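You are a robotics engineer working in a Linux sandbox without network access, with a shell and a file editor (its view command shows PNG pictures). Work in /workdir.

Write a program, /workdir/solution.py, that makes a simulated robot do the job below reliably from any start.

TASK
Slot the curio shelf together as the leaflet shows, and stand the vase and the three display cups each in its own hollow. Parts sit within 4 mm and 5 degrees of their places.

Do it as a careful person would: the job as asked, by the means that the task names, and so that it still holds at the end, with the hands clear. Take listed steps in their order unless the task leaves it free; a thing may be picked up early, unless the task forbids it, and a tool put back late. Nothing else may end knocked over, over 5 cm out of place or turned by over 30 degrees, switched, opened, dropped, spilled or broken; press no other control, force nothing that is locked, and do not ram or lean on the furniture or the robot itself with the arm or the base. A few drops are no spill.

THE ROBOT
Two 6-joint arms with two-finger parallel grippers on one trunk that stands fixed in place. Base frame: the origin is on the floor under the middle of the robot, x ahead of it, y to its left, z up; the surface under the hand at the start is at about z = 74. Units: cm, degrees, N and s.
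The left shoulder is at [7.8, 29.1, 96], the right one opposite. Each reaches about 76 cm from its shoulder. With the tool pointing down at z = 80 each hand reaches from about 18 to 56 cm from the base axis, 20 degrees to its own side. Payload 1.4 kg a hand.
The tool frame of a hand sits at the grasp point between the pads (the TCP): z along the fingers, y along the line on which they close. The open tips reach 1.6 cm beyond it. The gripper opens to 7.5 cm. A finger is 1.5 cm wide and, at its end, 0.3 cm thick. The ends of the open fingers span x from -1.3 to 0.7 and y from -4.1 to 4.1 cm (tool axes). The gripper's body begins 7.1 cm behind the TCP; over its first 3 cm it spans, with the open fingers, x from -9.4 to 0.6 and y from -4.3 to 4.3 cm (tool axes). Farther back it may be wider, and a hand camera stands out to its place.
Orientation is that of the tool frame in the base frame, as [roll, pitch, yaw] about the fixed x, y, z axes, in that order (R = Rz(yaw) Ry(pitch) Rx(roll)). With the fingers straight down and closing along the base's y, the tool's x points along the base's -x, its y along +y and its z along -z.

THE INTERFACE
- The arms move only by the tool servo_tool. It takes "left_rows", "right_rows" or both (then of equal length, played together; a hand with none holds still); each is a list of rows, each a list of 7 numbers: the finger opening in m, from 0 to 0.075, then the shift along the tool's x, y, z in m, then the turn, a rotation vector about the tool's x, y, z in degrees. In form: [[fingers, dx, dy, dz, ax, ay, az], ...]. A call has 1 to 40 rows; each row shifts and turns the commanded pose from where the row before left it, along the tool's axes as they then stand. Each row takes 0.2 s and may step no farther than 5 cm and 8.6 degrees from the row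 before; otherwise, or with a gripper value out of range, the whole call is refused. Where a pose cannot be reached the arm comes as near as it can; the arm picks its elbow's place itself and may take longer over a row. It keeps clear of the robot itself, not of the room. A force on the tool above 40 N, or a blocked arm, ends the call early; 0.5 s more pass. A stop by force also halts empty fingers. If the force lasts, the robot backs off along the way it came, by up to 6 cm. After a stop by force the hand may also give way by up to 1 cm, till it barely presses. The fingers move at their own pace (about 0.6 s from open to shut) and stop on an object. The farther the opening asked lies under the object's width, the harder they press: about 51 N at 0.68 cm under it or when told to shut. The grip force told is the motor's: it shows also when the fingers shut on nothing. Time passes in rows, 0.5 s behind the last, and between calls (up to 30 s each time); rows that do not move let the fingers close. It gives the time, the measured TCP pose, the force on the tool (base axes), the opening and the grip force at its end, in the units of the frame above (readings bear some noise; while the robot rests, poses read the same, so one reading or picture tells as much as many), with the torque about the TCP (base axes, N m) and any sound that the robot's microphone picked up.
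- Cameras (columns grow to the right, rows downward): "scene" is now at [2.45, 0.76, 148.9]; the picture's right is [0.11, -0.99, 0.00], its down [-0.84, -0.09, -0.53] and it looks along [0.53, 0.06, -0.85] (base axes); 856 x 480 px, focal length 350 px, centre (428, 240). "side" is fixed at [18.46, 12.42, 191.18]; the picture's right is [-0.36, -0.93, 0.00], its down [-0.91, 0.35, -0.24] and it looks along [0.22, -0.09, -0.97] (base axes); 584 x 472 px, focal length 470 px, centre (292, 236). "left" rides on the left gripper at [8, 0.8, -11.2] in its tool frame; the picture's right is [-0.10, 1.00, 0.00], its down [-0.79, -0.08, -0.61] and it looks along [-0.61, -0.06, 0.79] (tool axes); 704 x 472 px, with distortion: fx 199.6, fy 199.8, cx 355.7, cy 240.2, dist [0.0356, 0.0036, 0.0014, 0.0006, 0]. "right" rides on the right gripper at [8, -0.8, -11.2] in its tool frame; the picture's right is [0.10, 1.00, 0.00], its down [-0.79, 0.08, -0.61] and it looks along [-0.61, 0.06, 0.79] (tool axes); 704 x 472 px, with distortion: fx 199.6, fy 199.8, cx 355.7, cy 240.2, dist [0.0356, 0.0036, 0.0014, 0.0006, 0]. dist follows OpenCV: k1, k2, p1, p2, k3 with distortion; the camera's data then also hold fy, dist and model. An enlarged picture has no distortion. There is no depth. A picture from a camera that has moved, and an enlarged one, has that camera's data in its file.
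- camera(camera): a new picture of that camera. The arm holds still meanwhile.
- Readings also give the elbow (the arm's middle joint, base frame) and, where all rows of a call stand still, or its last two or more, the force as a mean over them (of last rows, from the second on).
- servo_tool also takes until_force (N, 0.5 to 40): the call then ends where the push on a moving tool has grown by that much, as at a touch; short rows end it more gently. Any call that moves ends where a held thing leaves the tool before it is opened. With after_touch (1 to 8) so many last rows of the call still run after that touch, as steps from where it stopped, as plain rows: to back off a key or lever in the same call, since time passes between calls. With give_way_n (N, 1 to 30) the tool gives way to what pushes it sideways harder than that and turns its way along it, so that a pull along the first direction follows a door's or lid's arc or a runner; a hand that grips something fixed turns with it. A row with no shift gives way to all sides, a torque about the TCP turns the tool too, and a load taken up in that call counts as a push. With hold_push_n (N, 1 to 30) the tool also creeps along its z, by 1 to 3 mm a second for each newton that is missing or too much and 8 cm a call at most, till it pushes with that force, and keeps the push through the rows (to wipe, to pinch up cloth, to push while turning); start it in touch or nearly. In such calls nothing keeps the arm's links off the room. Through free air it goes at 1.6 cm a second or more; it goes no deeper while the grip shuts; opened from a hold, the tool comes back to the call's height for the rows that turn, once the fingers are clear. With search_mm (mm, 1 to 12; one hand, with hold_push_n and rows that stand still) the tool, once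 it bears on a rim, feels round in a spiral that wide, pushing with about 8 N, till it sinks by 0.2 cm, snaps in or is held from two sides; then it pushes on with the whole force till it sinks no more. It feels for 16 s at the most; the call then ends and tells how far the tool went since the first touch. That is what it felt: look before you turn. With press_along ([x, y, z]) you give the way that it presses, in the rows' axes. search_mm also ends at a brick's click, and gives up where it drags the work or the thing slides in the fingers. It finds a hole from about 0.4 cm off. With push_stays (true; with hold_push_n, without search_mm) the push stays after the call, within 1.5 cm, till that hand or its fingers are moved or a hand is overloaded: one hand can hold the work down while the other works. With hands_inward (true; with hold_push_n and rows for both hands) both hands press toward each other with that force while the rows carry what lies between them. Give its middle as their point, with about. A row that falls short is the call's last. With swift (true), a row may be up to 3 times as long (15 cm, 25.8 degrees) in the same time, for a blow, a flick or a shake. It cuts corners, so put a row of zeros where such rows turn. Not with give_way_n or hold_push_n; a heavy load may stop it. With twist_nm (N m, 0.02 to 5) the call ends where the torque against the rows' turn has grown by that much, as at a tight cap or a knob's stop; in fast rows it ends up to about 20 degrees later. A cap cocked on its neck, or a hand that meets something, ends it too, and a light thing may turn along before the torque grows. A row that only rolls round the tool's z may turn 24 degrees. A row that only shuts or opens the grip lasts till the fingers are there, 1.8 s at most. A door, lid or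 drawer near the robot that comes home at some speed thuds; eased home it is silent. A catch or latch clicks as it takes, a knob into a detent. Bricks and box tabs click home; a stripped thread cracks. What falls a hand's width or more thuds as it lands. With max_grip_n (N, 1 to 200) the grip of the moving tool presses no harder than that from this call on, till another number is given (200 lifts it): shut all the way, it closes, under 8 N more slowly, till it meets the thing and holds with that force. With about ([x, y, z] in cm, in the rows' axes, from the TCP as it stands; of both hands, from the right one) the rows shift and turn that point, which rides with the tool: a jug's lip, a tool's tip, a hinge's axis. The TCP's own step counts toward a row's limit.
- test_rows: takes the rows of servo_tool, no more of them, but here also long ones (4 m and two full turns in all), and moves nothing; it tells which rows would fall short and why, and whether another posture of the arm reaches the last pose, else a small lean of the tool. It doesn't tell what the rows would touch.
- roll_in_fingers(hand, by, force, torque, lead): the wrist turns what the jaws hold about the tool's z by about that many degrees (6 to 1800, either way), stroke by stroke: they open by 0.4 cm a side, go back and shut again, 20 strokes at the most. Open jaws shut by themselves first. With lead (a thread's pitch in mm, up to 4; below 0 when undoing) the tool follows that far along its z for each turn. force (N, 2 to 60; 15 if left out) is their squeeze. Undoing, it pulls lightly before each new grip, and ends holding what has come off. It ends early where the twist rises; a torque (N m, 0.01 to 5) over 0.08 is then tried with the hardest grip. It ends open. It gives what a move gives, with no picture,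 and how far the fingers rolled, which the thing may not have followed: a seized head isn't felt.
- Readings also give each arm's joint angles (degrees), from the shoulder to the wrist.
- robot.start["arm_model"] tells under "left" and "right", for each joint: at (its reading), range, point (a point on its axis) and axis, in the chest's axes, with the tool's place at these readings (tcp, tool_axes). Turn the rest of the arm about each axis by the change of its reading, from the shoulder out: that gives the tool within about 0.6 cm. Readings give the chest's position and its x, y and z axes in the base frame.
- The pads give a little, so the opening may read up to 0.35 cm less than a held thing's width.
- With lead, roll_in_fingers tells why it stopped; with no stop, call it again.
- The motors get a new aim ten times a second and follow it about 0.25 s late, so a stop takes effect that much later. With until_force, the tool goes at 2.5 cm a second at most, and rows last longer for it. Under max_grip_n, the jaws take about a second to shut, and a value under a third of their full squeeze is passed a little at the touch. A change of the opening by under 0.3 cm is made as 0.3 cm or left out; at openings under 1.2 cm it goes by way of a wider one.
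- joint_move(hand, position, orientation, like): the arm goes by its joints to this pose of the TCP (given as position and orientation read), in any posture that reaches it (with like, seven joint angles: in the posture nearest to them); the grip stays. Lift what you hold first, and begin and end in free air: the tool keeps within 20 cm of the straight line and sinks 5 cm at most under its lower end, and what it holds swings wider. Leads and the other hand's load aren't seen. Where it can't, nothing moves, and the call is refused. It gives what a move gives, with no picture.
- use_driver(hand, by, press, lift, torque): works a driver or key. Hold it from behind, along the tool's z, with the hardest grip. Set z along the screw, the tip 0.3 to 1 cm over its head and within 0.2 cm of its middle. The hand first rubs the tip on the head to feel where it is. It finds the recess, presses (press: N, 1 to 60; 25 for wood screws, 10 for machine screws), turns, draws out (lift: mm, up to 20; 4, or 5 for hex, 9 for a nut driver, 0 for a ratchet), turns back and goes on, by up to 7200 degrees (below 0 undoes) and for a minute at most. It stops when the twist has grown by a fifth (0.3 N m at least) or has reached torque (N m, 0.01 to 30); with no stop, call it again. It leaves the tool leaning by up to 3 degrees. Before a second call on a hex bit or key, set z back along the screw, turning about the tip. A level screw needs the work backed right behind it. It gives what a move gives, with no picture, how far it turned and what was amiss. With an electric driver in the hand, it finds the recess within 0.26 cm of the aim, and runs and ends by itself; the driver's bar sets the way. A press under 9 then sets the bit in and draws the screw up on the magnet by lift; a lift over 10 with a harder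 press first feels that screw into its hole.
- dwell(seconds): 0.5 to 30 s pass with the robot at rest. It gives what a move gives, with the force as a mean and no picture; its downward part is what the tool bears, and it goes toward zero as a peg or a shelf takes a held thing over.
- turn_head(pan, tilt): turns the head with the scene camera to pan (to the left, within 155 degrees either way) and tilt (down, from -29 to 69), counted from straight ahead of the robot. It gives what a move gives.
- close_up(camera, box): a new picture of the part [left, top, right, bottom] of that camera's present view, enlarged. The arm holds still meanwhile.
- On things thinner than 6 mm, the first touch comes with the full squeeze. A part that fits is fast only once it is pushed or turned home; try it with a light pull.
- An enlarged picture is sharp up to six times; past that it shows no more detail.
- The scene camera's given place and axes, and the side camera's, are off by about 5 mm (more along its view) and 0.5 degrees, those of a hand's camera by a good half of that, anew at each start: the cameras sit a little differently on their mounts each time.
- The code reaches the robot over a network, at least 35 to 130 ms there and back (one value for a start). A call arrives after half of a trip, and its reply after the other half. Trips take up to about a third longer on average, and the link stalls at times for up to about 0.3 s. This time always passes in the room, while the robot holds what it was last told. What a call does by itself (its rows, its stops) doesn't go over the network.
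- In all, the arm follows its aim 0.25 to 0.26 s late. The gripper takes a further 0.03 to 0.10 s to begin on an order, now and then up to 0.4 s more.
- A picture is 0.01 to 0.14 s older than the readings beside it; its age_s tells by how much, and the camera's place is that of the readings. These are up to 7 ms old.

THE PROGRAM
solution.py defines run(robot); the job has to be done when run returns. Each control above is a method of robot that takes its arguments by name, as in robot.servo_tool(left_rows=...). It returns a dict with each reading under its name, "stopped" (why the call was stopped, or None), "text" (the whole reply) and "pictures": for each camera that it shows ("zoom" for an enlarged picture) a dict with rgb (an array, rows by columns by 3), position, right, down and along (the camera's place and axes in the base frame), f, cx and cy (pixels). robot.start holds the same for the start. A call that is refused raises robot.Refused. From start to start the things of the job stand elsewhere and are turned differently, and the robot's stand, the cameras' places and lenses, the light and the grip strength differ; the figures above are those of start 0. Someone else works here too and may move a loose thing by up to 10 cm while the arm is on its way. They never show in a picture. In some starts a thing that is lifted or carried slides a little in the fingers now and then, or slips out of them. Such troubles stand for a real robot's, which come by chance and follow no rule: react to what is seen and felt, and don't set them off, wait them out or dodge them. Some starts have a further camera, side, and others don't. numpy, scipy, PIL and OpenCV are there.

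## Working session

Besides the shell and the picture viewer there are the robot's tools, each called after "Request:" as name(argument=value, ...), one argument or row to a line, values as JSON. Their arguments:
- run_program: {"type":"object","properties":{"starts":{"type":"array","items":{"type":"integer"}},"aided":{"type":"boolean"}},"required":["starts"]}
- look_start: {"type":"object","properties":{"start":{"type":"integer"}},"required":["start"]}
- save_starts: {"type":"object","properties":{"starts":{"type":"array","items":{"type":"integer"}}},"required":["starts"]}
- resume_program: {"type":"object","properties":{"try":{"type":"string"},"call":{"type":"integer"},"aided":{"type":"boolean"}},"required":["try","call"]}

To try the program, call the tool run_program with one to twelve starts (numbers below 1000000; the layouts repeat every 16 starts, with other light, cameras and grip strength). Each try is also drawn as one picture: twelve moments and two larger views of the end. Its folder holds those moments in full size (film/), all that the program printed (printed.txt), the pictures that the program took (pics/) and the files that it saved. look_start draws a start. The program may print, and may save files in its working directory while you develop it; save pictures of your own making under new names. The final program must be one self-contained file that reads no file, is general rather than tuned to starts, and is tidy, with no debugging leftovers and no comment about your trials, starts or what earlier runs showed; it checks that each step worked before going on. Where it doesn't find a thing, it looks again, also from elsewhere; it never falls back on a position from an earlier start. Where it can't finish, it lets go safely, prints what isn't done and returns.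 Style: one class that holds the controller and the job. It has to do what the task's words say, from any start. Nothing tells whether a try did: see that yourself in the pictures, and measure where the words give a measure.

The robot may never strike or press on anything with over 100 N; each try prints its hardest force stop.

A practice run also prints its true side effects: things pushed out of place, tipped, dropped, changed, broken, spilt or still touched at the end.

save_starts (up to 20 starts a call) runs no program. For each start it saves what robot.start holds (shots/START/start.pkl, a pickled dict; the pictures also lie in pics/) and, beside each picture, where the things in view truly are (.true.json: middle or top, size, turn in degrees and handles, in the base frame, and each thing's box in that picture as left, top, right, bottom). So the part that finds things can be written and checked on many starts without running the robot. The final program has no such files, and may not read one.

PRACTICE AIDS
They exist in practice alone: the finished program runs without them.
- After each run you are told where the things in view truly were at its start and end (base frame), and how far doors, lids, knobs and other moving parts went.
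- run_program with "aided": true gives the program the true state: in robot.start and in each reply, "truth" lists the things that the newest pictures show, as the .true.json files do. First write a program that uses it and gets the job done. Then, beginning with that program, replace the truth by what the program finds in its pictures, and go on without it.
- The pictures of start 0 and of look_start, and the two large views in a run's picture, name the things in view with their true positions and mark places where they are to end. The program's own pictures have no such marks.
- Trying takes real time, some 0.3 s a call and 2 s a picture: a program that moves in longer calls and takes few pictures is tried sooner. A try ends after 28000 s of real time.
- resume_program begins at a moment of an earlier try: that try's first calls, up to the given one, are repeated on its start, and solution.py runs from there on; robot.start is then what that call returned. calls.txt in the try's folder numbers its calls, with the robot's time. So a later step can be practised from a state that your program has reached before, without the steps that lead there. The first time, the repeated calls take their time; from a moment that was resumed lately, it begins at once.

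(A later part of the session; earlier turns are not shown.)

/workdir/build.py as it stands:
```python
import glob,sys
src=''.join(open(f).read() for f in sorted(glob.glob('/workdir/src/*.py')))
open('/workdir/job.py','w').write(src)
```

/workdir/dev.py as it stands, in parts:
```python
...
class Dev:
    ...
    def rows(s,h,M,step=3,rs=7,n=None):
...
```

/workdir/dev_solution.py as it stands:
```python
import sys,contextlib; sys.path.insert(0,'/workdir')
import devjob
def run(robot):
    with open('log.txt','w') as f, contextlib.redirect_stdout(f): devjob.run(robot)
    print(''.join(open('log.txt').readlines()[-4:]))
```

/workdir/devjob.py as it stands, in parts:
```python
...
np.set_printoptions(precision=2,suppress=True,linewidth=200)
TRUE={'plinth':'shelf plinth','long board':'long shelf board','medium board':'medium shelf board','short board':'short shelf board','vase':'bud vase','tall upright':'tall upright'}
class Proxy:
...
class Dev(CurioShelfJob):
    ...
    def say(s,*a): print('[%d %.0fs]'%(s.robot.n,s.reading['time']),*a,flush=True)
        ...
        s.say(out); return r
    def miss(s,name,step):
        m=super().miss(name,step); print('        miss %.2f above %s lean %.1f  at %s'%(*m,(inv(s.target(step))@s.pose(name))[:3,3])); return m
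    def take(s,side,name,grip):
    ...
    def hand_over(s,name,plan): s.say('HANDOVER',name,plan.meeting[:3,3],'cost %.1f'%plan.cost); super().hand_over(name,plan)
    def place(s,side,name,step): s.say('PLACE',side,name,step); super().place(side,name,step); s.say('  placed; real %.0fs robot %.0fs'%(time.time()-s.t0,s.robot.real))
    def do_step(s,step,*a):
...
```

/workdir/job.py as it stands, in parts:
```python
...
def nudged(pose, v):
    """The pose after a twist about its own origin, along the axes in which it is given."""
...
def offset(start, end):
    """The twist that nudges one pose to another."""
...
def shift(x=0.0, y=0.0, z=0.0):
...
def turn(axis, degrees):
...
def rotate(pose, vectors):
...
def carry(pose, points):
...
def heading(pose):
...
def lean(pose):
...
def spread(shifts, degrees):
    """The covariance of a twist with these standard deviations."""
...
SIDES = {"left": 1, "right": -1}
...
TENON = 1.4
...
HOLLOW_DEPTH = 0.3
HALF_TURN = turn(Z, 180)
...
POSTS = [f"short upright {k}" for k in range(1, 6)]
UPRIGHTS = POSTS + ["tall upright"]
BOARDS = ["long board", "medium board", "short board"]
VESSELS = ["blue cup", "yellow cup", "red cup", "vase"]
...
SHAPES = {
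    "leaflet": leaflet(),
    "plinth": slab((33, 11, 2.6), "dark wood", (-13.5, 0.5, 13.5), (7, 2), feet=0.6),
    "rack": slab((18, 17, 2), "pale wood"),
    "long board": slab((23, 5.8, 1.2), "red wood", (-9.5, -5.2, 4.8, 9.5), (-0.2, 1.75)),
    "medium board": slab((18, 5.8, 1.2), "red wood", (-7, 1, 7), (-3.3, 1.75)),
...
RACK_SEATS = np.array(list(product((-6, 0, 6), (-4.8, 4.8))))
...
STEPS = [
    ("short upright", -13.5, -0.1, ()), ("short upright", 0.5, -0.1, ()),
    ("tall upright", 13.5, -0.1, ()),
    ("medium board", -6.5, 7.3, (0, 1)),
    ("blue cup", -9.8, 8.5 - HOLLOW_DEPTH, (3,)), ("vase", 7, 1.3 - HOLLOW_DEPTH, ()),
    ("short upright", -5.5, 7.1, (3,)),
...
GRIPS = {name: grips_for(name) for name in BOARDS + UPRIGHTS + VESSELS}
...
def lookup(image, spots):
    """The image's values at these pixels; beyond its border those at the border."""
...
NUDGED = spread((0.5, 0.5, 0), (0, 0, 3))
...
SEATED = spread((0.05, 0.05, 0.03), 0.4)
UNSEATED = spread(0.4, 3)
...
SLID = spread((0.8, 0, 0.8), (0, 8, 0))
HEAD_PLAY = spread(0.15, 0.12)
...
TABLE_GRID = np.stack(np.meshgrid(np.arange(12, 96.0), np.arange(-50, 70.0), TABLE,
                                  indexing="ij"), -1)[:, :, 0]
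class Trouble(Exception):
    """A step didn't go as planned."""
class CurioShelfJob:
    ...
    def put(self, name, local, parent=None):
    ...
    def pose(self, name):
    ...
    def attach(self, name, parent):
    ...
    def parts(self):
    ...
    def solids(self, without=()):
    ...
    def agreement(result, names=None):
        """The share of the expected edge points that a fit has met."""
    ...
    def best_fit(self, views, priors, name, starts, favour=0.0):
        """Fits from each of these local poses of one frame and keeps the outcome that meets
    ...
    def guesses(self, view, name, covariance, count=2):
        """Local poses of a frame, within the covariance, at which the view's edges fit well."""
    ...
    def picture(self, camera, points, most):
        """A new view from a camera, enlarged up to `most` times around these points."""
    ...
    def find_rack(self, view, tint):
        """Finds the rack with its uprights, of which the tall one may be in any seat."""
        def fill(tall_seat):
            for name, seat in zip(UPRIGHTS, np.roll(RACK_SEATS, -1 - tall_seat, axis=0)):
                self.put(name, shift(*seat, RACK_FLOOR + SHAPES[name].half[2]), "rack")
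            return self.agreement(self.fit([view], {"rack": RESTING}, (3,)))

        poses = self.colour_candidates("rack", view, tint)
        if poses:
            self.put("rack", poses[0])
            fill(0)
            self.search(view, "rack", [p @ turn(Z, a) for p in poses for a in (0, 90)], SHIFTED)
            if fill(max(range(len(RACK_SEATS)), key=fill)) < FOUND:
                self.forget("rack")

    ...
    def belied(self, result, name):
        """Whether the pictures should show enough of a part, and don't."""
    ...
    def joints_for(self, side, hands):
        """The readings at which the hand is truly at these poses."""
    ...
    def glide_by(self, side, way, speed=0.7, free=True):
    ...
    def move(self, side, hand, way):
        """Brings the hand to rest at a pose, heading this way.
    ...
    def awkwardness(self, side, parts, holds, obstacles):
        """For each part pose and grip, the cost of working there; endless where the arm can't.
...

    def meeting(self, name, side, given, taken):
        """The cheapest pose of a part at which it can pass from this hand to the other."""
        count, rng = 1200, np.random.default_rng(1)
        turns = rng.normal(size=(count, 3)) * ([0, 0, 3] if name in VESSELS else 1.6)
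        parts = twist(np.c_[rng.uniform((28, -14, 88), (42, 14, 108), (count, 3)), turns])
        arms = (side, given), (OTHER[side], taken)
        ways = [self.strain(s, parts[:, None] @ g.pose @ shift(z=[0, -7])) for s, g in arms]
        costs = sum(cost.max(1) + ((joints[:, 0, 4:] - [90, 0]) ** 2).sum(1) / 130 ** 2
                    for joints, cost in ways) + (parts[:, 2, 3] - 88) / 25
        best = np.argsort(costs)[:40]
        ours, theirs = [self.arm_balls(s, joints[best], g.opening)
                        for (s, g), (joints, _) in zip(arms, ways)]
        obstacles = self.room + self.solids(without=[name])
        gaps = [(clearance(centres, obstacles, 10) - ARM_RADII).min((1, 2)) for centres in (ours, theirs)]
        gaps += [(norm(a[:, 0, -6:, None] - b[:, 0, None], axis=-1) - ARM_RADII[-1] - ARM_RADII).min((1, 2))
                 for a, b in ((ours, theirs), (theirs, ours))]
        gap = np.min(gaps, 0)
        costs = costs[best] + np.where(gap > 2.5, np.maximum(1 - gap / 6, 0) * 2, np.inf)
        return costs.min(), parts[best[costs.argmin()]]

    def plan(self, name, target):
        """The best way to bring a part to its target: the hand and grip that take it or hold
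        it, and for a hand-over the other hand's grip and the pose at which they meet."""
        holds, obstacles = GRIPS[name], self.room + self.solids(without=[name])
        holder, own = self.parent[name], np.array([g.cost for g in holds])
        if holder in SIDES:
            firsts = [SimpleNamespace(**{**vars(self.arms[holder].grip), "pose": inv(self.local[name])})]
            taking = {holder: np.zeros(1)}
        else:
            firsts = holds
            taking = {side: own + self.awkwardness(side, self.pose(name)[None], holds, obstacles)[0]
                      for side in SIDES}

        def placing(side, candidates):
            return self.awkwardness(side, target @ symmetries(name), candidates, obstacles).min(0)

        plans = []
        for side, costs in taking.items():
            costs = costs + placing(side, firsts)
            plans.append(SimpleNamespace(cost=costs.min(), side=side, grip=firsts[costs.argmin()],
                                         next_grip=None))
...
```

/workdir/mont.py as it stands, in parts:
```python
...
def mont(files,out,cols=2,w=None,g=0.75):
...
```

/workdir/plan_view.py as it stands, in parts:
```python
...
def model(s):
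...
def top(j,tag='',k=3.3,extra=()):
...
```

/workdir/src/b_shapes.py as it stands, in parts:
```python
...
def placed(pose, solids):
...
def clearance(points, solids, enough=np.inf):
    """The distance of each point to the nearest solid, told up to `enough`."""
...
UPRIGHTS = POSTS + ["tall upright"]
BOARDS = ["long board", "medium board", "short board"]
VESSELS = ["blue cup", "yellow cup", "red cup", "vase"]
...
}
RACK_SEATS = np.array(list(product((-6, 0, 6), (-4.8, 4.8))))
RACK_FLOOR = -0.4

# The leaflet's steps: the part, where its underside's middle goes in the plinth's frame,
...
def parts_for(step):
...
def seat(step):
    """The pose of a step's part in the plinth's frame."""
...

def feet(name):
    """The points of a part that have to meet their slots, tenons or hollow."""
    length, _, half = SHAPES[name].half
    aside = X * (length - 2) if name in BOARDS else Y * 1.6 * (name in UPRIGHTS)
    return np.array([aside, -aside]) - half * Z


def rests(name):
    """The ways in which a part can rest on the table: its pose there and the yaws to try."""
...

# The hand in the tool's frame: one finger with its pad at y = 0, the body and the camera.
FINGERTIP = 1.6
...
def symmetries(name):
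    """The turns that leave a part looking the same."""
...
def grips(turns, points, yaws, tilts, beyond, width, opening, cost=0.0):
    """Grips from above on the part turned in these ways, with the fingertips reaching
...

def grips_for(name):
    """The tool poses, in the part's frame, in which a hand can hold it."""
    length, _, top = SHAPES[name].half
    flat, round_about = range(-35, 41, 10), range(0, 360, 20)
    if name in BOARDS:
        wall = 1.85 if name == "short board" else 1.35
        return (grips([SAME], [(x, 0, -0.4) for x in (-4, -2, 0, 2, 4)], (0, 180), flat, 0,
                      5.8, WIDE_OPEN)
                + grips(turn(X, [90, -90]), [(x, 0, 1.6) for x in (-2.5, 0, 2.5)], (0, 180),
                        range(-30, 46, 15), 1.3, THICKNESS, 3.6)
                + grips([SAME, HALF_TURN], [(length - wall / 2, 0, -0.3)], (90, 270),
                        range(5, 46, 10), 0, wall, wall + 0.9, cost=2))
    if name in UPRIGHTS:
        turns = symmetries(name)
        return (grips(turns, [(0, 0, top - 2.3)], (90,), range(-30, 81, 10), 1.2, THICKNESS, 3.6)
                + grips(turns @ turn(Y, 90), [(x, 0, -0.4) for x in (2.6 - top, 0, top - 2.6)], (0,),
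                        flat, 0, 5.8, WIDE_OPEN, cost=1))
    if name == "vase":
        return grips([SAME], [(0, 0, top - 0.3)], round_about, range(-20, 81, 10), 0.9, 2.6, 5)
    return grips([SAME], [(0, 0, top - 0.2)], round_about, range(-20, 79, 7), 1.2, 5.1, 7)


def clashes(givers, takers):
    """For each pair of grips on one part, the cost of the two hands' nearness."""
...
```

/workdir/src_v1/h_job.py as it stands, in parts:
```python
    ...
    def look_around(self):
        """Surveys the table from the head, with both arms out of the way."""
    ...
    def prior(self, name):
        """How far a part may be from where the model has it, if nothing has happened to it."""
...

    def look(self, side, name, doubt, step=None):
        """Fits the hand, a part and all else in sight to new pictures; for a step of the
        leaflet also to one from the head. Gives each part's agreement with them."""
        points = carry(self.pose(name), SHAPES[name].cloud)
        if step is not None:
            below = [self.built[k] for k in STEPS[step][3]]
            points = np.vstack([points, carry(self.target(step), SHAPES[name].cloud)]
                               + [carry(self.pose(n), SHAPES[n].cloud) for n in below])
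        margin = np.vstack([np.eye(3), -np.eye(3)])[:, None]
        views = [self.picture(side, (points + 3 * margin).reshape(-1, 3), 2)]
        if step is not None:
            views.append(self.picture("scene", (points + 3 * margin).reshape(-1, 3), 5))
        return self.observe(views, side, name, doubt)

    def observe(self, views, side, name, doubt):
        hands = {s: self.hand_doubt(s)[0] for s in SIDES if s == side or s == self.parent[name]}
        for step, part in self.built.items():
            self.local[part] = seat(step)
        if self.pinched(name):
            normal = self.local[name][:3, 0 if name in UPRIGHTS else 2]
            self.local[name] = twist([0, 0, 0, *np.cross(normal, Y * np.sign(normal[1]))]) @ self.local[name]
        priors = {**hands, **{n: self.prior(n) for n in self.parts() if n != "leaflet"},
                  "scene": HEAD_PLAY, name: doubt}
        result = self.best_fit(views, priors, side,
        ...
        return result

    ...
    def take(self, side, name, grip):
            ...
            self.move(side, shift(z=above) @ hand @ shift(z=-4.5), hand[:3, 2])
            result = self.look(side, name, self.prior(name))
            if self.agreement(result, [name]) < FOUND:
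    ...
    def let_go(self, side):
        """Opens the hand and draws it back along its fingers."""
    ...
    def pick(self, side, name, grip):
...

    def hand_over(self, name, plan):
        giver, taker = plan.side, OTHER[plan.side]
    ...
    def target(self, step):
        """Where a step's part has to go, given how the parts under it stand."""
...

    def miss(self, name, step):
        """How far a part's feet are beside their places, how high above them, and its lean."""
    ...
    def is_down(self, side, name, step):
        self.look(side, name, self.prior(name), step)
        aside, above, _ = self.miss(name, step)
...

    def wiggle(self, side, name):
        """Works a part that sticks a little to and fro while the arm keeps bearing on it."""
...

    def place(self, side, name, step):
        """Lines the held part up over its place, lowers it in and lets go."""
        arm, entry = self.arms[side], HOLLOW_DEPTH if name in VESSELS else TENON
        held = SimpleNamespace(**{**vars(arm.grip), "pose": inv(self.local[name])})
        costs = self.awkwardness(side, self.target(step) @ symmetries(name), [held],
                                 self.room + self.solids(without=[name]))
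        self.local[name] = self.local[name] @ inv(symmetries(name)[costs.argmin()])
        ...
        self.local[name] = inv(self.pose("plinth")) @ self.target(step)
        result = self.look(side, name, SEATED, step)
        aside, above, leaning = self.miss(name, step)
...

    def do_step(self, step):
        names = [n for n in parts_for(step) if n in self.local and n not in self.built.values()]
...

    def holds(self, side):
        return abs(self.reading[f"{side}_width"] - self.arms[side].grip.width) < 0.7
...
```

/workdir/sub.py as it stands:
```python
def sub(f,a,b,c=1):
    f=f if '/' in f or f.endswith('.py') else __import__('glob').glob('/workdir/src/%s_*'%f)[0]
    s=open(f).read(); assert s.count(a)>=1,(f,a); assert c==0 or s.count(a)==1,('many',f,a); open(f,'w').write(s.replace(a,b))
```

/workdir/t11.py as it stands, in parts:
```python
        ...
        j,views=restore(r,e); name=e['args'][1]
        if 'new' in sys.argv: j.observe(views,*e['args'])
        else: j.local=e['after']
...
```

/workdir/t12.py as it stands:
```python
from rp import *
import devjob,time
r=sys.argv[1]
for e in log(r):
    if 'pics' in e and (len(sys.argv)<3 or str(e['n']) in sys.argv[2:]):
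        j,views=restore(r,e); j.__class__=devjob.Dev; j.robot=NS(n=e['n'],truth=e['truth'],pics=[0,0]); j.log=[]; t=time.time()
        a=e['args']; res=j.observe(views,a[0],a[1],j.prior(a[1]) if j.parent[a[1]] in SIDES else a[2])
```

```bash
cd /workdir && python - <<'E'
from sub import sub
sub('e','SLID = spread((0.8, 0, 0.8), (0, 8, 0))','SLID = spread((0.6, 0.1, 0.6), (0, 6, 0))')
sub('h','''        if self.agreement(result, [name]) < 0.7 or self.parent[name] in SIDES:
            wider = SLID if self.parent[name] in SIDES else UNSEATED if self.parent[name] else NUDGED
            starts = [self.local[name]] + [s for view in views for s in self.guesses(view, name, wider)]
            result = self.best_fit(views, priors, name, starts, favour=0.08)
''','''        held = self.parent[name] in SIDES
        wider = SLID + doubt if held else UNSEATED if self.parent[name] else NUDGED
        for gain, enough in ((1, 1 if held else 0.65), (5, 0.55)):
            if self.agreement(result, [name]) < enough:
                starts = [s for view in views for s in self.guesses(view, name, gain * wider)]
                result = self.best_fit(views, priors, name, [self.local[name]] + starts, favour=0.08)
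''')
sub('h','''        self.attach(name, side)
''','''        self.attach(name, side)
        self.local[name] = shift(y=-(self.local[name] @ grip.pose)[1, 3]) @ self.local[name]
''')
sub('h','leaning > 3.5','leaning > 4.5')
sub('h','aside > 0.1 + 0.015 * attempt or leaning > 1.2','aside > 0.11 + 0.025 * attempt or leaning > 1.2')
E
python t12.py 015 77 192 285 288 387 396 399 403 526 542 | cut -c1-170; cat t8.py plan_view.py | head -70
```

```text
[77 146s]   look r short upright 4 ag 0.70/0.89 hand [ 0.26 -0.32 -0.07] 0.2° part [ 0.01 -0.02 -0.01] 0.1° err [ 0.   -0.04 -0.01] yaw -0.1
[192 371s]   look l vase ag 0.71/0.86 hand [ 0.25  0.31 -0.12] 0.4° part [-0.02  0.01 -0.02] 0.0° err [ 0.09 -0.05  0.08]
[285 572s]   look l yellow cup ag 0.78/0.81 hand [ 0.14  0.03 -0.14] 0.5° part [0.1  0.39 0.02] 0.9°
[288 580s]   look l yellow cup ag 0.61/0.78 hand [-0.35 -0.08  0.03] 0.5° part [ 0.53  0.31 -0.38] 2.4° err [ 0.35  0.36 -0.14]
[387 771s]   look l yellow cup ag 0.79/0.80 hand [-0.09 -0.06 -0.2 ] 0.5° part [ 0.03 -0.06 -0.21] 0.5°
[396 787s]   look l yellow cup ag 0.68/0.80 hand [ 0.01 -0.03  0.01] 0.1° part [-0.03 -0.03  0.06] 0.4° err [ 0.09 -0.09  0.02]
[399 790s]   look l yellow cup ag 0.58/0.78 hand [0.01 0.03 0.04] 0.3° part [ 0.01 -0.02  0.08] 0.5° err [-0.04 -0.13  0.01]
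[403 796s]   look l yellow cup ag 0.61/0.79 hand [ 0.13  0.2  -0.11] 0.3° part [-0.03  0.03 -0.  ] 0.1° err [ 0.07 -0.08 -0.02]
[526 1048s]   look l red cup ag 0.81/0.81 hand [0. 0. 0.] 0.0° part [ 0.1   0.01 -0.14] 1.0°
[542 1078s]   look l red cup ag 0.69/0.84 hand [0.15 0.15 0.04] 0.2° part [ 0.02 -0.05 -0.01] 0.1° err [ 0.09 -0.11 -0.07]
import sys,time; exec(open('build.py').read())
from plan_view import *
np.set_printoptions(precision=0,suppress=True,linewidth=200)
def desc(n,g):
    return {5.8:'w',1.2:'f',5.1:'',2.6:''}.get(g.width,'e')
for s in map(int,sys.argv[1:]):
    j=model(s); out=[]; t0=time.time(); left=list(POSTS)
    for k,(kind,x,z,_) in enumerate(STEPS):
        names=left if kind=='short upright' else [kind]
        loc=shift(x,0,z+SHAPES[names[0]].half[2]); T=j.pose('plinth')@loc
        ps={n:j.plan(n,T) for n in names}; n=min(ps,key=lambda n:ps[n].cost); p=ps[n]; t='%s%s%.1f'%(p.side[0].upper(),desc(n,p.grip),p.cost)
        while p.next_grip is not None and len(t)<20:
            o=OTHER[p.side]; j.put(n,inv(p.next_grip.pose),o); j.arms[o].grip=p.next_grip; t+='>'+desc(n,p.next_grip); p=j.plan(n,T)
            if not np.isfinite(p.cost): t+='!'
        if n in left: left.remove(n)
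        j.put(n,loc,'plinth'); out.append(t)
    print(s,'%.0fs'%(time.time()-t0),' '.join(out),flush=True)
import pickle,cv2,numpy as np
from job import *; from lib0 import load; from mont import mont
from types import SimpleNamespace as NS
def model(s):
    j=CurioShelfJob(NS(start=load(s%16))); j.local,j.parent,j.room,j.bare=pickle.load(open(f'v/model{s%16+16}.pkl','rb')); return j
def top(j,tag='',k=3.3,extra=()):
    im=cv2.resize(np.uint8(np.clip(60+j.bare*120,0,230))[::-1,::-1],None,fx=k,fy=k,interpolation=cv2.INTER_NEAREST); im=np.dstack([im]*3)
    def px(P): return np.int32(np.c_[(69.5-P[:,1])*k,(95.5-P[:,0])*k])
    for n,P,c in [(n,j.pose(n),None) for n in j.parts()]+list(extra):
        col={'plinth':(60,40,90),'rack':(80,200,220),'leaflet':(255,255,255),'blue cup':(255,0,0),'red cup':(0,0,255),'yellow cup':(0,220,220),'vase':(255,200,255)}.get(n,(40,70,170))
        h=cv2.convexHull(px(carry(P,SHAPES[n].cloud)))
        cv2.polylines(im,[h],True,c,1) if c else cv2.fillConvexPoly(im,h,col)
        if n in ONE_WAY: cv2.circle(im,tuple(map(int,px(carry(P,X*(SHAPES[n].half[0]-2)))[0])),3,c or (0,255,0),-1)
    cv2.putText(im,tag,(3,14),0,.5,(0,255,255)); return im
if __name__=='__main__': mont([top(model(s),str(s)) for s in range(16)],'v/a.png',cols=4,g=1)
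```

```bash
cd /workdir && cat > t16.py <<'E'
exec(open('build.py').read())
from plan_view import *
np.set_printoptions(precision=1,suppress=True,linewidth=200)
j=model(11); left=list(POSTS)
for k in range(7):
    n=parts_for(k)[0] if STEPS[k][0]!='short upright' else left.pop(); j.put(n,seat(k),'plinth')
name='long board'; T=j.pose('plinth')@seat(7); print(j.pose(name)[:3,3],heading(j.pose(name)),j.pose('plinth')[:3,3],heading(j.pose('plinth')),j.pose('leaflet')[:3,3],heading(j.pose('leaflet')))
holds=GRIPS[name]; obs=j.room+j.solids(without=[name])
for side in SIDES:
    c=j.awkwardness(side,j.pose(name)[None],holds,obs)[0]; ok=np.flatnonzero(np.isfinite(c)); print(side,'take',[(int(k),holds[k].width,holds[k].pose[:3,3].round(1).tolist(),round(c[k],1)) for k in ok])
    p=j.awkwardness(side,T@symmetries(name),holds,obs).min(0); o=np.argsort(p)[:6]; print(side,'place',[(int(k),holds[k].width,holds[k].pose[:3,3].round(1).tolist(),round(p[k],1)) for k in o])
    if len(ok):
        cl=clashes([holds[k] for k in ok],holds); print('clash-free',np.isfinite(cl).sum(1))
        for k in np.flatnonzero(np.isfinite(cl[0]))[::8]: print(k,holds[k].width,holds[k].pose[:3,3],j.meeting(name,side,holds[ok[0]],holds[k])[0])
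mont([top(j,'11',6)],'v/a.png',cols=1,g=1)
E
python t16.py
```

```text
[64.1 11.9 74.6] 89.46856163871549 [53.1 13.9 75.3] -90.42374974535261 [79.4  0.7 87.1] -93.40158142286725
left take []
left place [(105, 1.2, [2.2, -2.0, 0.0], np.float64(1.6)), (56, 5.8, [1.2, 0.0, 1.4], np.float64(2.1)), (24, 5.8, [-2.8, 0.0, 1.4], np.float64(2.1)), (72, 5.8, [3.2, 0.0, 1.4], np.float64(2.1)), (40, 5.8, [-0.8, 0.0, 1.4], np.float64(2.4)), (5, 5.8, [-4.5, 0.0, 1.3], np.float64(inf))]
right take []
right place [(100, 1.2, [0.4, -1.9, 0.0], np.float64(0.1)), (112, 1.2, [2.9, -1.9, 0.0], np.float64(0.1)), (89, 1.2, [-2.1, -1.8, 0.0], np.float64(0.1)), (88, 1.2, [-2.1, -1.9, 0.0], np.float64(0.2)), (82, 1.2, [-2.9, -1.9, 0.0], np.float64(0.2)), (101, 1.2, [0.4, -1.8, 0.0], np.float64(0.2))]
```

View /workdir/v/a.png

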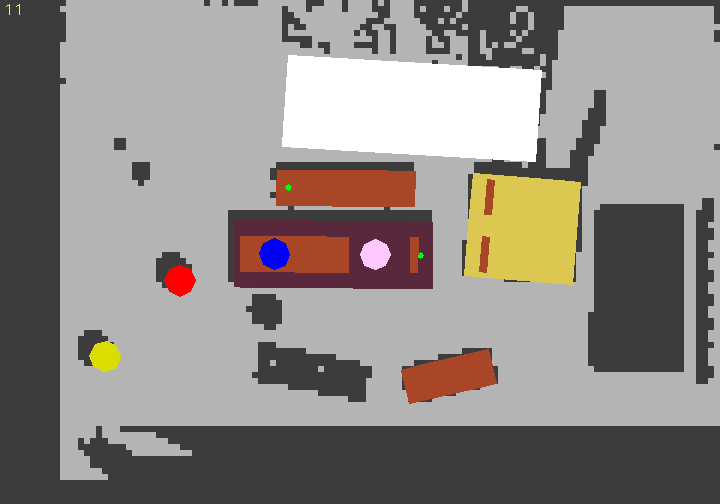

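```bash
cd /workdir && cat > t16.py <<'E'
exec(open('build.py').read())
from plan_view import *
import time
for L in range(16):
    j=model(L); left=list(POSTS); rows={}
    for k in range(13):
        for name in [n for n in BOARDS+VESSELS+UPRIGHTS if j.parent[n]!='plinth']:
            holds=GRIPS[name]; obs=j.room+j.solids(without=[name]); own=np.array([g.cost for g in holds])
            rows.setdefault(name,[]).append(min((own+j.awkwardness(s,j.pose(name)[None],holds,obs)[0]).min() for s in SIDES))
        n=parts_for(k)[0] if STEPS[k][0]!='short upright' else min(left,key=lambda n:rows[n][-1])
        if n in left: left.remove(n)
        j.put(n,seat(k),'plinth')
    print(L,{n:' '.join('%.1f'%v for v in r) for n,r in rows.items() if max(r)>3 or r[-1]>r[0]+.7},flush=True)
E
time python t16.py
```

```text
0 {'yellow cup': 'inf inf inf inf inf 2.1 1.3 1.3 1.3'}
1 {}
2 {}
3 {}
4 {'vase': '5.2 5.2 5.2 5.5 5.5 5.5'}
5 {}
6 {}
7 {}
8 {}
9 {}
10 {}
11 {'long board': '4.0 4.2 4.2 4.2 inf inf inf inf'}
12 {}
13 {}
14 {}
15 {}
real	0m24.919s
user	0m33.129s
sys	0m0.098s
```

```bash
cd /workdir && python - <<'E'
from sub import sub
sub('g','''    def meeting(self''','''    def taking_costs(self, name, extra=()):
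        """For each hand, the cost of taking a part where it lies by each of its grips."""
        obstacles = self.room + self.solids(without=[name]) + list(extra)
        own = np.array([g.cost for g in GRIPS[name]])
        return {side: own + self.awkwardness(side, self.pose(name)[None], GRIPS[name], obstacles)[0]
                for side in SIDES}

    def in_reach(self, name, extra=()):
        return np.isfinite(list(self.taking_costs(name, extra).values())).any()

    def present_grip(self, name):
        """The grip in which a hand holds a part, as last seen."""
        return regripped(self.arms[self.parent[name]].grip, inv(self.local[name]))

    def free_spot(self, name):
        """A pose on the bare table, near the robot, at which the hand can set its part down."""
        side, shape = self.parent[name], SHAPES[name]
        obstacles = self.room + self.solids(without=[name])
        room = cv2.distanceTransform(self.bare, cv2.DIST_L2, 3)
        ground = TABLE_GRID[::2, ::2][room[::2, ::2] > 2.5]
        ground = ground[np.argsort(norm(ground[:, :2] - [38, 12 * SIDES[side]], axis=1))[:250]]
        for rest in safe_rests(name):
            poses = (shift(*ground.T)[:, None] @ turn(Z, np.arange(0, 360, 20)) @ rest).reshape(-1, 4, 4)
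            points = carry(poses, shape.cloud)
            gaps = np.minimum(lookup(room, (points - TABLE_GRID[0, 0])[..., 1::-1]),
                              clearance(points, obstacles[1:], 4)).min(1)
            poses, gaps = poses[gaps > 1.8], gaps[gaps > 1.8]
            costs = (self.awkwardness(side, poses, [self.present_grip(name)], obstacles)[:, 0] + 4 / gaps
                     + norm(poses[:, :2, 3] - [38, 0], axis=1) / 15)
            if np.isfinite(costs).any():
                return poses[costs.argmin()]
        raise Trouble(f"there is no free spot for the {name}")

    def meeting(self''')
sub('g','''            firsts = [SimpleNamespace(**{**vars(self.arms[holder].grip), "pose": inv(self.local[name])})]
            taking = {holder: np.zeros(1)}
        else:
            firsts = holds
            taking = {side: own + self.awkwardness(side, self.pose(name)[None], holds, obstacles)[0]
                      for side in SIDES}
''','''            firsts, taking = [self.present_grip(name)], {holder: np.zeros(1)}
        else:
            firsts, taking = holds, self.taking_costs(name)
''')
sub('b','''def grips_for(name):''','''def regripped(grip, pose):
    return SimpleNamespace(**{**vars(grip), "pose": pose})


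def grips_for(name):''')
sub('b','''# The hand in the tool's frame''','''def safe_rests(name):
    """The poses in which a part can be set down on the table, the steadiest first."""
    rest = rests(name)[0][0]
    if name in VESSELS:
        return [rest]
    on_edge = shift(z=SHAPES[name].half[1]) @ turn(X, [90, -90])
    return [rest, rest @ (HALF_TURN if name in UPRIGHTS else turn(X, 180)), *on_edge]


# The hand in the tool's frame''')
f='src/h_job.py'
s=open(f).read()
i=s.index('    def look(self'); j=s.index('    def observe(')
s=s[:i]+'''    def look(self, side, name, around=None):
        """Fits the hand, a part and all else in sight to a new picture from that hand; with
        further points to show around the part, also to one from the head."""
        points = carry(self.pose(name), SHAPES[name].cloud)
        points = points if around is None else np.vstack([points, around])
        points = (points + 3 * np.vstack([np.eye(3), -np.eye(3)])[:, None]).reshape(-1, 3)
        views = [self.picture(side, points, 2)]
        if around is not None:
            views.append(self.picture("scene", points, 5))
        return self.observe(views, side, name)

    def look_at_step(self, side, name, step):
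        shown = [(name, self.target(step))] + [(n, self.pose(n)) for n in map(self.built.get, STEPS[step][3])]
        return self.look(side, name, np.vstack([carry(pose, SHAPES[n].cloud) for n, pose in shown]))

'''+s[j:]
s=s.replace('def observe(self, views, side, name, doubt):','def observe(self, views, side, name):').replace('''                  "scene": HEAD_PLAY, name: doubt}''','''                  "scene": HEAD_PLAY}''').replace('SLID + doubt','SLID + priors[name]')
s=s.replace('self.look(side, name, self.prior(name), step)','self.look_at_step(side, name, step)').replace('self.look(side, name, SEATED, step)','self.look_at_step(side, name, step)').replace('name, self.prior(name))','name)')
s=s.replace('''        held = SimpleNamespace(**{**vars(arm.grip), "pose": inv(self.local[name])})
        costs = self.awkwardness(side, self.target(step) @ symmetries(name), [held],
''','''        costs = self.awkwardness(side, self.target(step) @ symmetries(name), [self.present_grip(name)],
''').replace("arm, entry = self.arms[side], HOLLOW_DEPTH if","entry = HOLLOW_DEPTH if")
i=s.index('    def do_step('); j=s.index('    def holds(')
s=s[:i]+'''    def set_down(self, name):
        """Sets a held part down on a free spot of the table."""
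        side, spot, cloud = self.parent[name], self.free_spot(name), SHAPES[name].cloud
        for height in (3, 1.2):
            self.move(side, shift(z=height) @ spot @ inv(self.local[name]), -Z)
            self.look(side, name, carry(spot, 2 * cloud))
        self.glide_by(side, -(self.pose(name)[2, 3] - spot[2, 3] + 0.4) * Z, speed=0.4, free=False)
        self.put(name, nudged(spot, offset(spot, self.pose(name)) * [1, 1, 0, 0, 0, 1]))
        self.let_go(side)

    def move_aside(self, name):
        """Brings a part from an awkward spot to one near the robot."""
        if self.parent[name] not in SIDES:
            side, costs = min(self.taking_costs(name).items(), key=lambda item: item[1].min())
            if not np.isfinite(costs.min()):
                raise Trouble(f"the {name} is out of reach")
            self.pick(side, name, GRIPS[name][costs.argmin()])
        self.set_down(name)
        self.look_around()

    def do_step(self, step):
        waiting = [n for n in self.parts() if n in GRIPS and n not in self.built.values()]
        names = [n for n in waiting if n in parts_for(step)]
        if not names or "plinth" not in self.local:
            raise Trouble(f"the {STEPS[step][0] if not names else 'plinth'} is nowhere to be seen")
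        held = [n for n in waiting if self.parent[n] in SIDES]
        coming = placed(self.target(step), SHAPES[names[0]].solids)
        for name in held or [n for n in waiting if self.in_reach(n) and not self.in_reach(n, coming)]:
            if name not in names:
                self.move_aside(name)
        name, plan = min(((n, self.plan(n, self.target(step))) for n in names),
                         key=lambda pair: (pair[0] not in held, pair[1].cost))
        for _ in range(6):
            if not np.isfinite(plan.cost):
                self.move_aside(name)
            elif self.parent[name] not in SIDES:
                self.pick(plan.side, name, plan.grip)
            elif plan.next_grip:
                self.hand_over(name, plan)
            else:
                return self.place(plan.side, name, step)
            plan = self.plan(name, self.target(step))
        raise Trouble(f"there is no way to bring the {name} to its place")

'''+s[j:]
open(f,'w').write(s)
sub('devjob.py',"    def hand_over(","    def set_down(s,name): s.say('SET DOWN',name); super().set_down(name); s.say('  at',s.pose(name)[:3,3],heading(s.pose(name)))\n    def hand_over(")
sub('t12.py',"a[0],a[1],j.prior(a[1]) if j.parent[a[1]] in SIDES else a[2])","*a[:2])")
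sub('t11.py',"*e['args'])","*e['args'][:2])")
E
cat > t16.py <<'E'
exec(open('build.py').read())
from plan_view import *
import time
j=model(11); left=list(POSTS)
for k in range(3):
    n=parts_for(k)[0] if STEPS[k][0]!='short upright' else left.pop(); j.put(n,seat(k),'plinth')
name='long board'
side,c=min(j.taking_costs(name).items(),key=lambda i:i[1].min()); g=GRIPS[name][c.argmin()]; print(side,c.min(),g.pose.round(2),j.joints_for(side,j.pose(name)@g.pose).round())
j.arms[side].grip=g; j.put(name,inv(g.pose),side); t=time.time(); P=j.free_spot(name); print(P.round(2),time.time()-t)
ex=[(name,P,(255,0,255))]
for name,w in (('short board',1.2),('short upright 1',1.2),('vase',2.6),('red cup',5.1)):
    g=[g for g in GRIPS[name] if g.width==w][3]; old=j.local[name],j.parent[name]; j.arms['right'].grip=g; j.put(name,inv(g.pose),'right'); t=time.time(); P=j.free_spot(name); print(name,P[:3,3],lean(P),time.time()-t); j.put(name,*old)
E
python t16.py && python t12.py 015 77 285
```

```text
left 4.210438398380933 [[ 0.    1.   -0.   10.82]
 [ 0.82 -0.   -0.57  1.  ]
 [-0.57  0.   -0.82  1.41]
 [ 0.    0.    0.    1.  ]] [ 8. 60. 70. 16. 94.  6.]
[[-0.17 -0.98  0.   42.  ]
 [ 0.98 -0.17  0.   -2.  ]
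 [ 0.    0.    1.   74.6 ]
 [ 0.    0.    0.    1.  ]] 0.1260838508605957
short board [40.   0.  76.9] 89.99999999999999 0.5242807865142822Traceback (most recent call last):
  File "/workdir/t16.py", line 12, in <module>
    g=[g for g in GRIPS[name] if g.width==w][3]; old=j.local[name],j.parent[name]; j.arms['right'].grip=g; j.put(name,inv(g.pose),'right'); t=time.time(); P=j.free_spot(name); print(name,P[:3,3],lean(P),time.time()-t); j.put(name,*old)
                                                                                                                                                             ~~~~~~~~~~~^^^^^^
  File "/workdir/job.py", line 1207, in free_spot
    raise Trouble(f"there is no free spot for the {name}")
job.Trouble: there is no free spot for the short upright 1
```

```bash
cd /workdir && python - <<'E'
from sub import sub
s=open('src/g_plan.py').read()
i=s.index('    def free_spot('); j=s.index('    def meeting(')
s=s[:i]+'''    def free_spot(self, name):
        """Where a hand can put its part aside: the rack or the bare table, and the pose there."""
        side, shape = self.parent[name], SHAPES[name]
        obstacles = self.room + self.solids(without=[name])
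        room = cv2.distanceTransform(self.bare, cv2.DIST_L2, 3)
        ground = TABLE_GRID[::2, ::2][room[::2, ::2] > 2.5]
        ground = ground[np.argsort(norm(ground[:, :2] - [38, 12 * SIDES[side]], axis=1))[:250]]
        options = []
        if name in UPRIGHTS and "rack" in self.local:
            seats = self.pose("rack") @ rack_seats(name)
            empty = seats[clearance(seats[:, :3, 3], obstacles, 3) > 2]
            options.append(("rack", (empty[:, None] @ symmetries(name)).reshape(-1, 4, 4)))
        for rest in safe_rests(name):
            poses = (shift(*ground.T)[:, None] @ turn(Z, np.arange(0, 360, 20)) @ rest).reshape(-1, 4, 4)
            points = carry(poses, shape.cloud)
            gaps = np.minimum(lookup(room, (points - TABLE_GRID[0, 0])[..., 1::-1]),
                              clearance(points, obstacles[1:], 4))
            options.append((None, poses[gaps.min(1) > 2.5]))
        for base, poses in options:
            costs = (self.awkwardness(side, poses, [self.present_grip(name)], obstacles)[:, 0]
                     + norm(poses[:, :2, 3] - [38, 0], axis=1) / 15)
            if np.isfinite(costs).any():
                return base, inv(self.pose(base)) @ poses[costs.argmin()]
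        raise Trouble(f"there is no free spot for the {name}")

'''+s[j:]
open('src/g_plan.py','w').write(s)
sub('b','''RACK_SEATS = np.array(list(product((-6, 0, 6), (-4.8, 4.8))))
RACK_FLOOR = -0.4
''','')
sub('b','''def feet(name):''','''def rack_seats(name):
    return shift(*np.transpose(list(product((-6, 0, 6), (-4.8, 4.8)))), 1 - TENON + SHAPES[name].half[2])


def feet(name):''')
sub('e','''            for name, seat in zip(UPRIGHTS, np.roll(RACK_SEATS, -1 - tall_seat, axis=0)):
                self.put(name, shift(*seat, RACK_FLOOR + SHAPES[name].half[2]), "rack")
''','''            for k, name in enumerate(UPRIGHTS, 1 + tall_seat):
                self.put(name, rack_seats(name)[k % len(UPRIGHTS)], "rack")
''')
sub('e','len(RACK_SEATS)','len(UPRIGHTS)')
f='src/h_job.py'
s=open(f).read()
i=s.index('    def look_at_step('); j=s.index('    def observe(')
s=s[:i]+s[j:]
i=s.index('    def miss('); j=s.index('    def wiggle(')
s=s[:i]+'''    def miss(self, name, target, below):
        """Looks how far a part's feet are beside their places and above them, and how it leans."""
        shown = [(name, target())] + [(other, self.pose(other)) for other in below]
        result = self.look(self.busy, name, np.vstack([carry(pose, SHAPES[n].cloud) for n, pose in shown]))
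        if self.belied(result, name):
            raise Trouble(f"the {name} is lost from sight")
        relative = inv(target()) @ self.pose(name)
        gaps = rotate(target(), carry(relative, feet(name)) - feet(name))
        return norm(gaps[:, :2], axis=1).max(), gaps[:, 2], lean(relative)

'''.replace('self.busy','side').replace('miss(self, name','miss(self, side, name')+s[j:]
i=s.index('    def place('); j=s.index('    def move_aside(')
s=s[:i]+'''    def lower(self, side, name, target, below):
        """Lines a held part up over its target and lowers it; tells whether it went down."""
        entry = HOLLOW_DEPTH if name in VESSELS else TENON
        for attempt in range(6):
            height = entry + (0.6 if attempt else 2.5)
            self.move(side, shift(z=height) @ target() @ inv(self.local[name]), -Z)
            aside, above, leaning = self.miss(side, name, target, below)
            if attempt and aside < 0.1 + 0.03 * attempt and leaning < 1 + 0.2 * attempt:
                break
        self.glide_by(side, -(above.mean() + 0.25) * Z, speed=0.4, free=False)
        for attempt in range(3):
            if attempt:
                self.wiggle(side, name)
            aside, above, _ = self.miss(side, name, target, below)
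            if aside < 0.45 and above.max() < (0.2 if name in VESSELS else 0.5):
                return True
        self.glide_by(side, 3 * Z)
        return False

    def place(self, name, base, target, below=()):
        """Puts a held part at the pose that `target` gives, lets go and checks how it sits."""
        side = self.parent[name]
        costs = self.awkwardness(side, target() @ symmetries(name), [self.present_grip(name)],
                                 self.room + self.solids(without=[name]))
        self.local[name] = self.local[name] @ inv(symmetries(name)[costs.argmin()])
        if not any(self.lower(side, name, target, below) for _ in range(2)):
            raise Trouble(f"the {name} doesn't go into its place")
        self.put(name, inv(self.pose(base)) @ target(), base)
        self.let_go(side)
        aside, above, leaning = self.miss(side, name, target, below)
        if base and (aside > 0.4 or np.abs(above).max() > 0.3 or leaning > 4.5):
            raise Trouble(f"the {name} doesn't sit right")

'''+s[j:]
s=s.replace('''        self.set_down(name)
''','''        base, spot = self.free_spot(name)
        self.place(name, base, lambda: self.pose(base) @ spot)
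''').replace('''                return self.place(plan.side, name, step)
''','''                self.place(name, "plinth", lambda: self.target(step), [self.built[k] for k in STEPS[step][3]])
                self.built[step] = name
                return
''')
open(f,'w').write(s)
s=open('devjob.py').read()
s=s.replace("    def set_down(s,name): s.say('SET DOWN',name); super().set_down(name); s.say('  at',s.pose(name)[:3,3],heading(s.pose(name)))\n","")
s=s.replace("""def miss(s,name,step):
        m=super().miss(name,step); print('        miss %.2f above %s lean %.1f  at %s'%(*m,(inv(s.target(step))@s.pose(name))[:3,3])); return m""","""def miss(s,side,name,target,below):
        m=super().miss(side,name,target,below); print('        miss %.2f above %s lean %.1f  at %s'%(*m,(inv(target())@s.pose(name))[:2,3])); return m
    def wiggle(s,*a): s.say('  wiggle'); super().wiggle(*a)""")
s=s.replace("def place(s,side,name,step): s.say('PLACE',side,name,step); super().place(side,name,step);","def place(s,name,base,*a): s.say('PLACE',s.parent[name],name,'on',base); super().place(name,base,*a);")
open('devjob.py','w').write(s)
E
sed -i 's/P=j.free_spot(name)/B,P=j.free_spot(name)/g' t16.py; python t16.py; cp dev_solution.py solution.py
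```

```text
left 4.210438398380933 [[ 0.    1.   -0.   10.82]
 [ 0.82 -0.   -0.57  1.  ]
 [-0.57  0.   -0.82  1.41]
 [ 0.    0.    0.    1.  ]] [ 8. 60. 70. 16. 94.  6.]
[[-0.94  0.34  0.   42.  ]
 [-0.34 -0.94  0.   46.  ]
 [ 0.    0.    1.   74.6 ]
 [ 0.    0.    0.    1.  ]] 0.43230152130126953
short board [40.   0.  76.9] 89.99999999999999 0.5967578887939453
Traceback (most recent call last):
  File "/workdir/t16.py", line 12, in <module>
    g=[g for g in GRIPS[name] if g.width==w][3]; old=j.local[name],j.parent[name]; j.arms['right'].grip=g; j.put(name,inv(g.pose),'right'); t=time.time(); B,P=j.free_spot(name); print(name,P[:3,3],lean(P),time.time()-t); j.put(name,*old)
                                                                                                                                                               ~~~~~~~~~~~^^^^^^
  File "/workdir/job.py", line 1215, in free_spot
    raise Trouble(f"there is no free spot for the {name}")
job.Trouble: there is no free spot for the short upright 1
```

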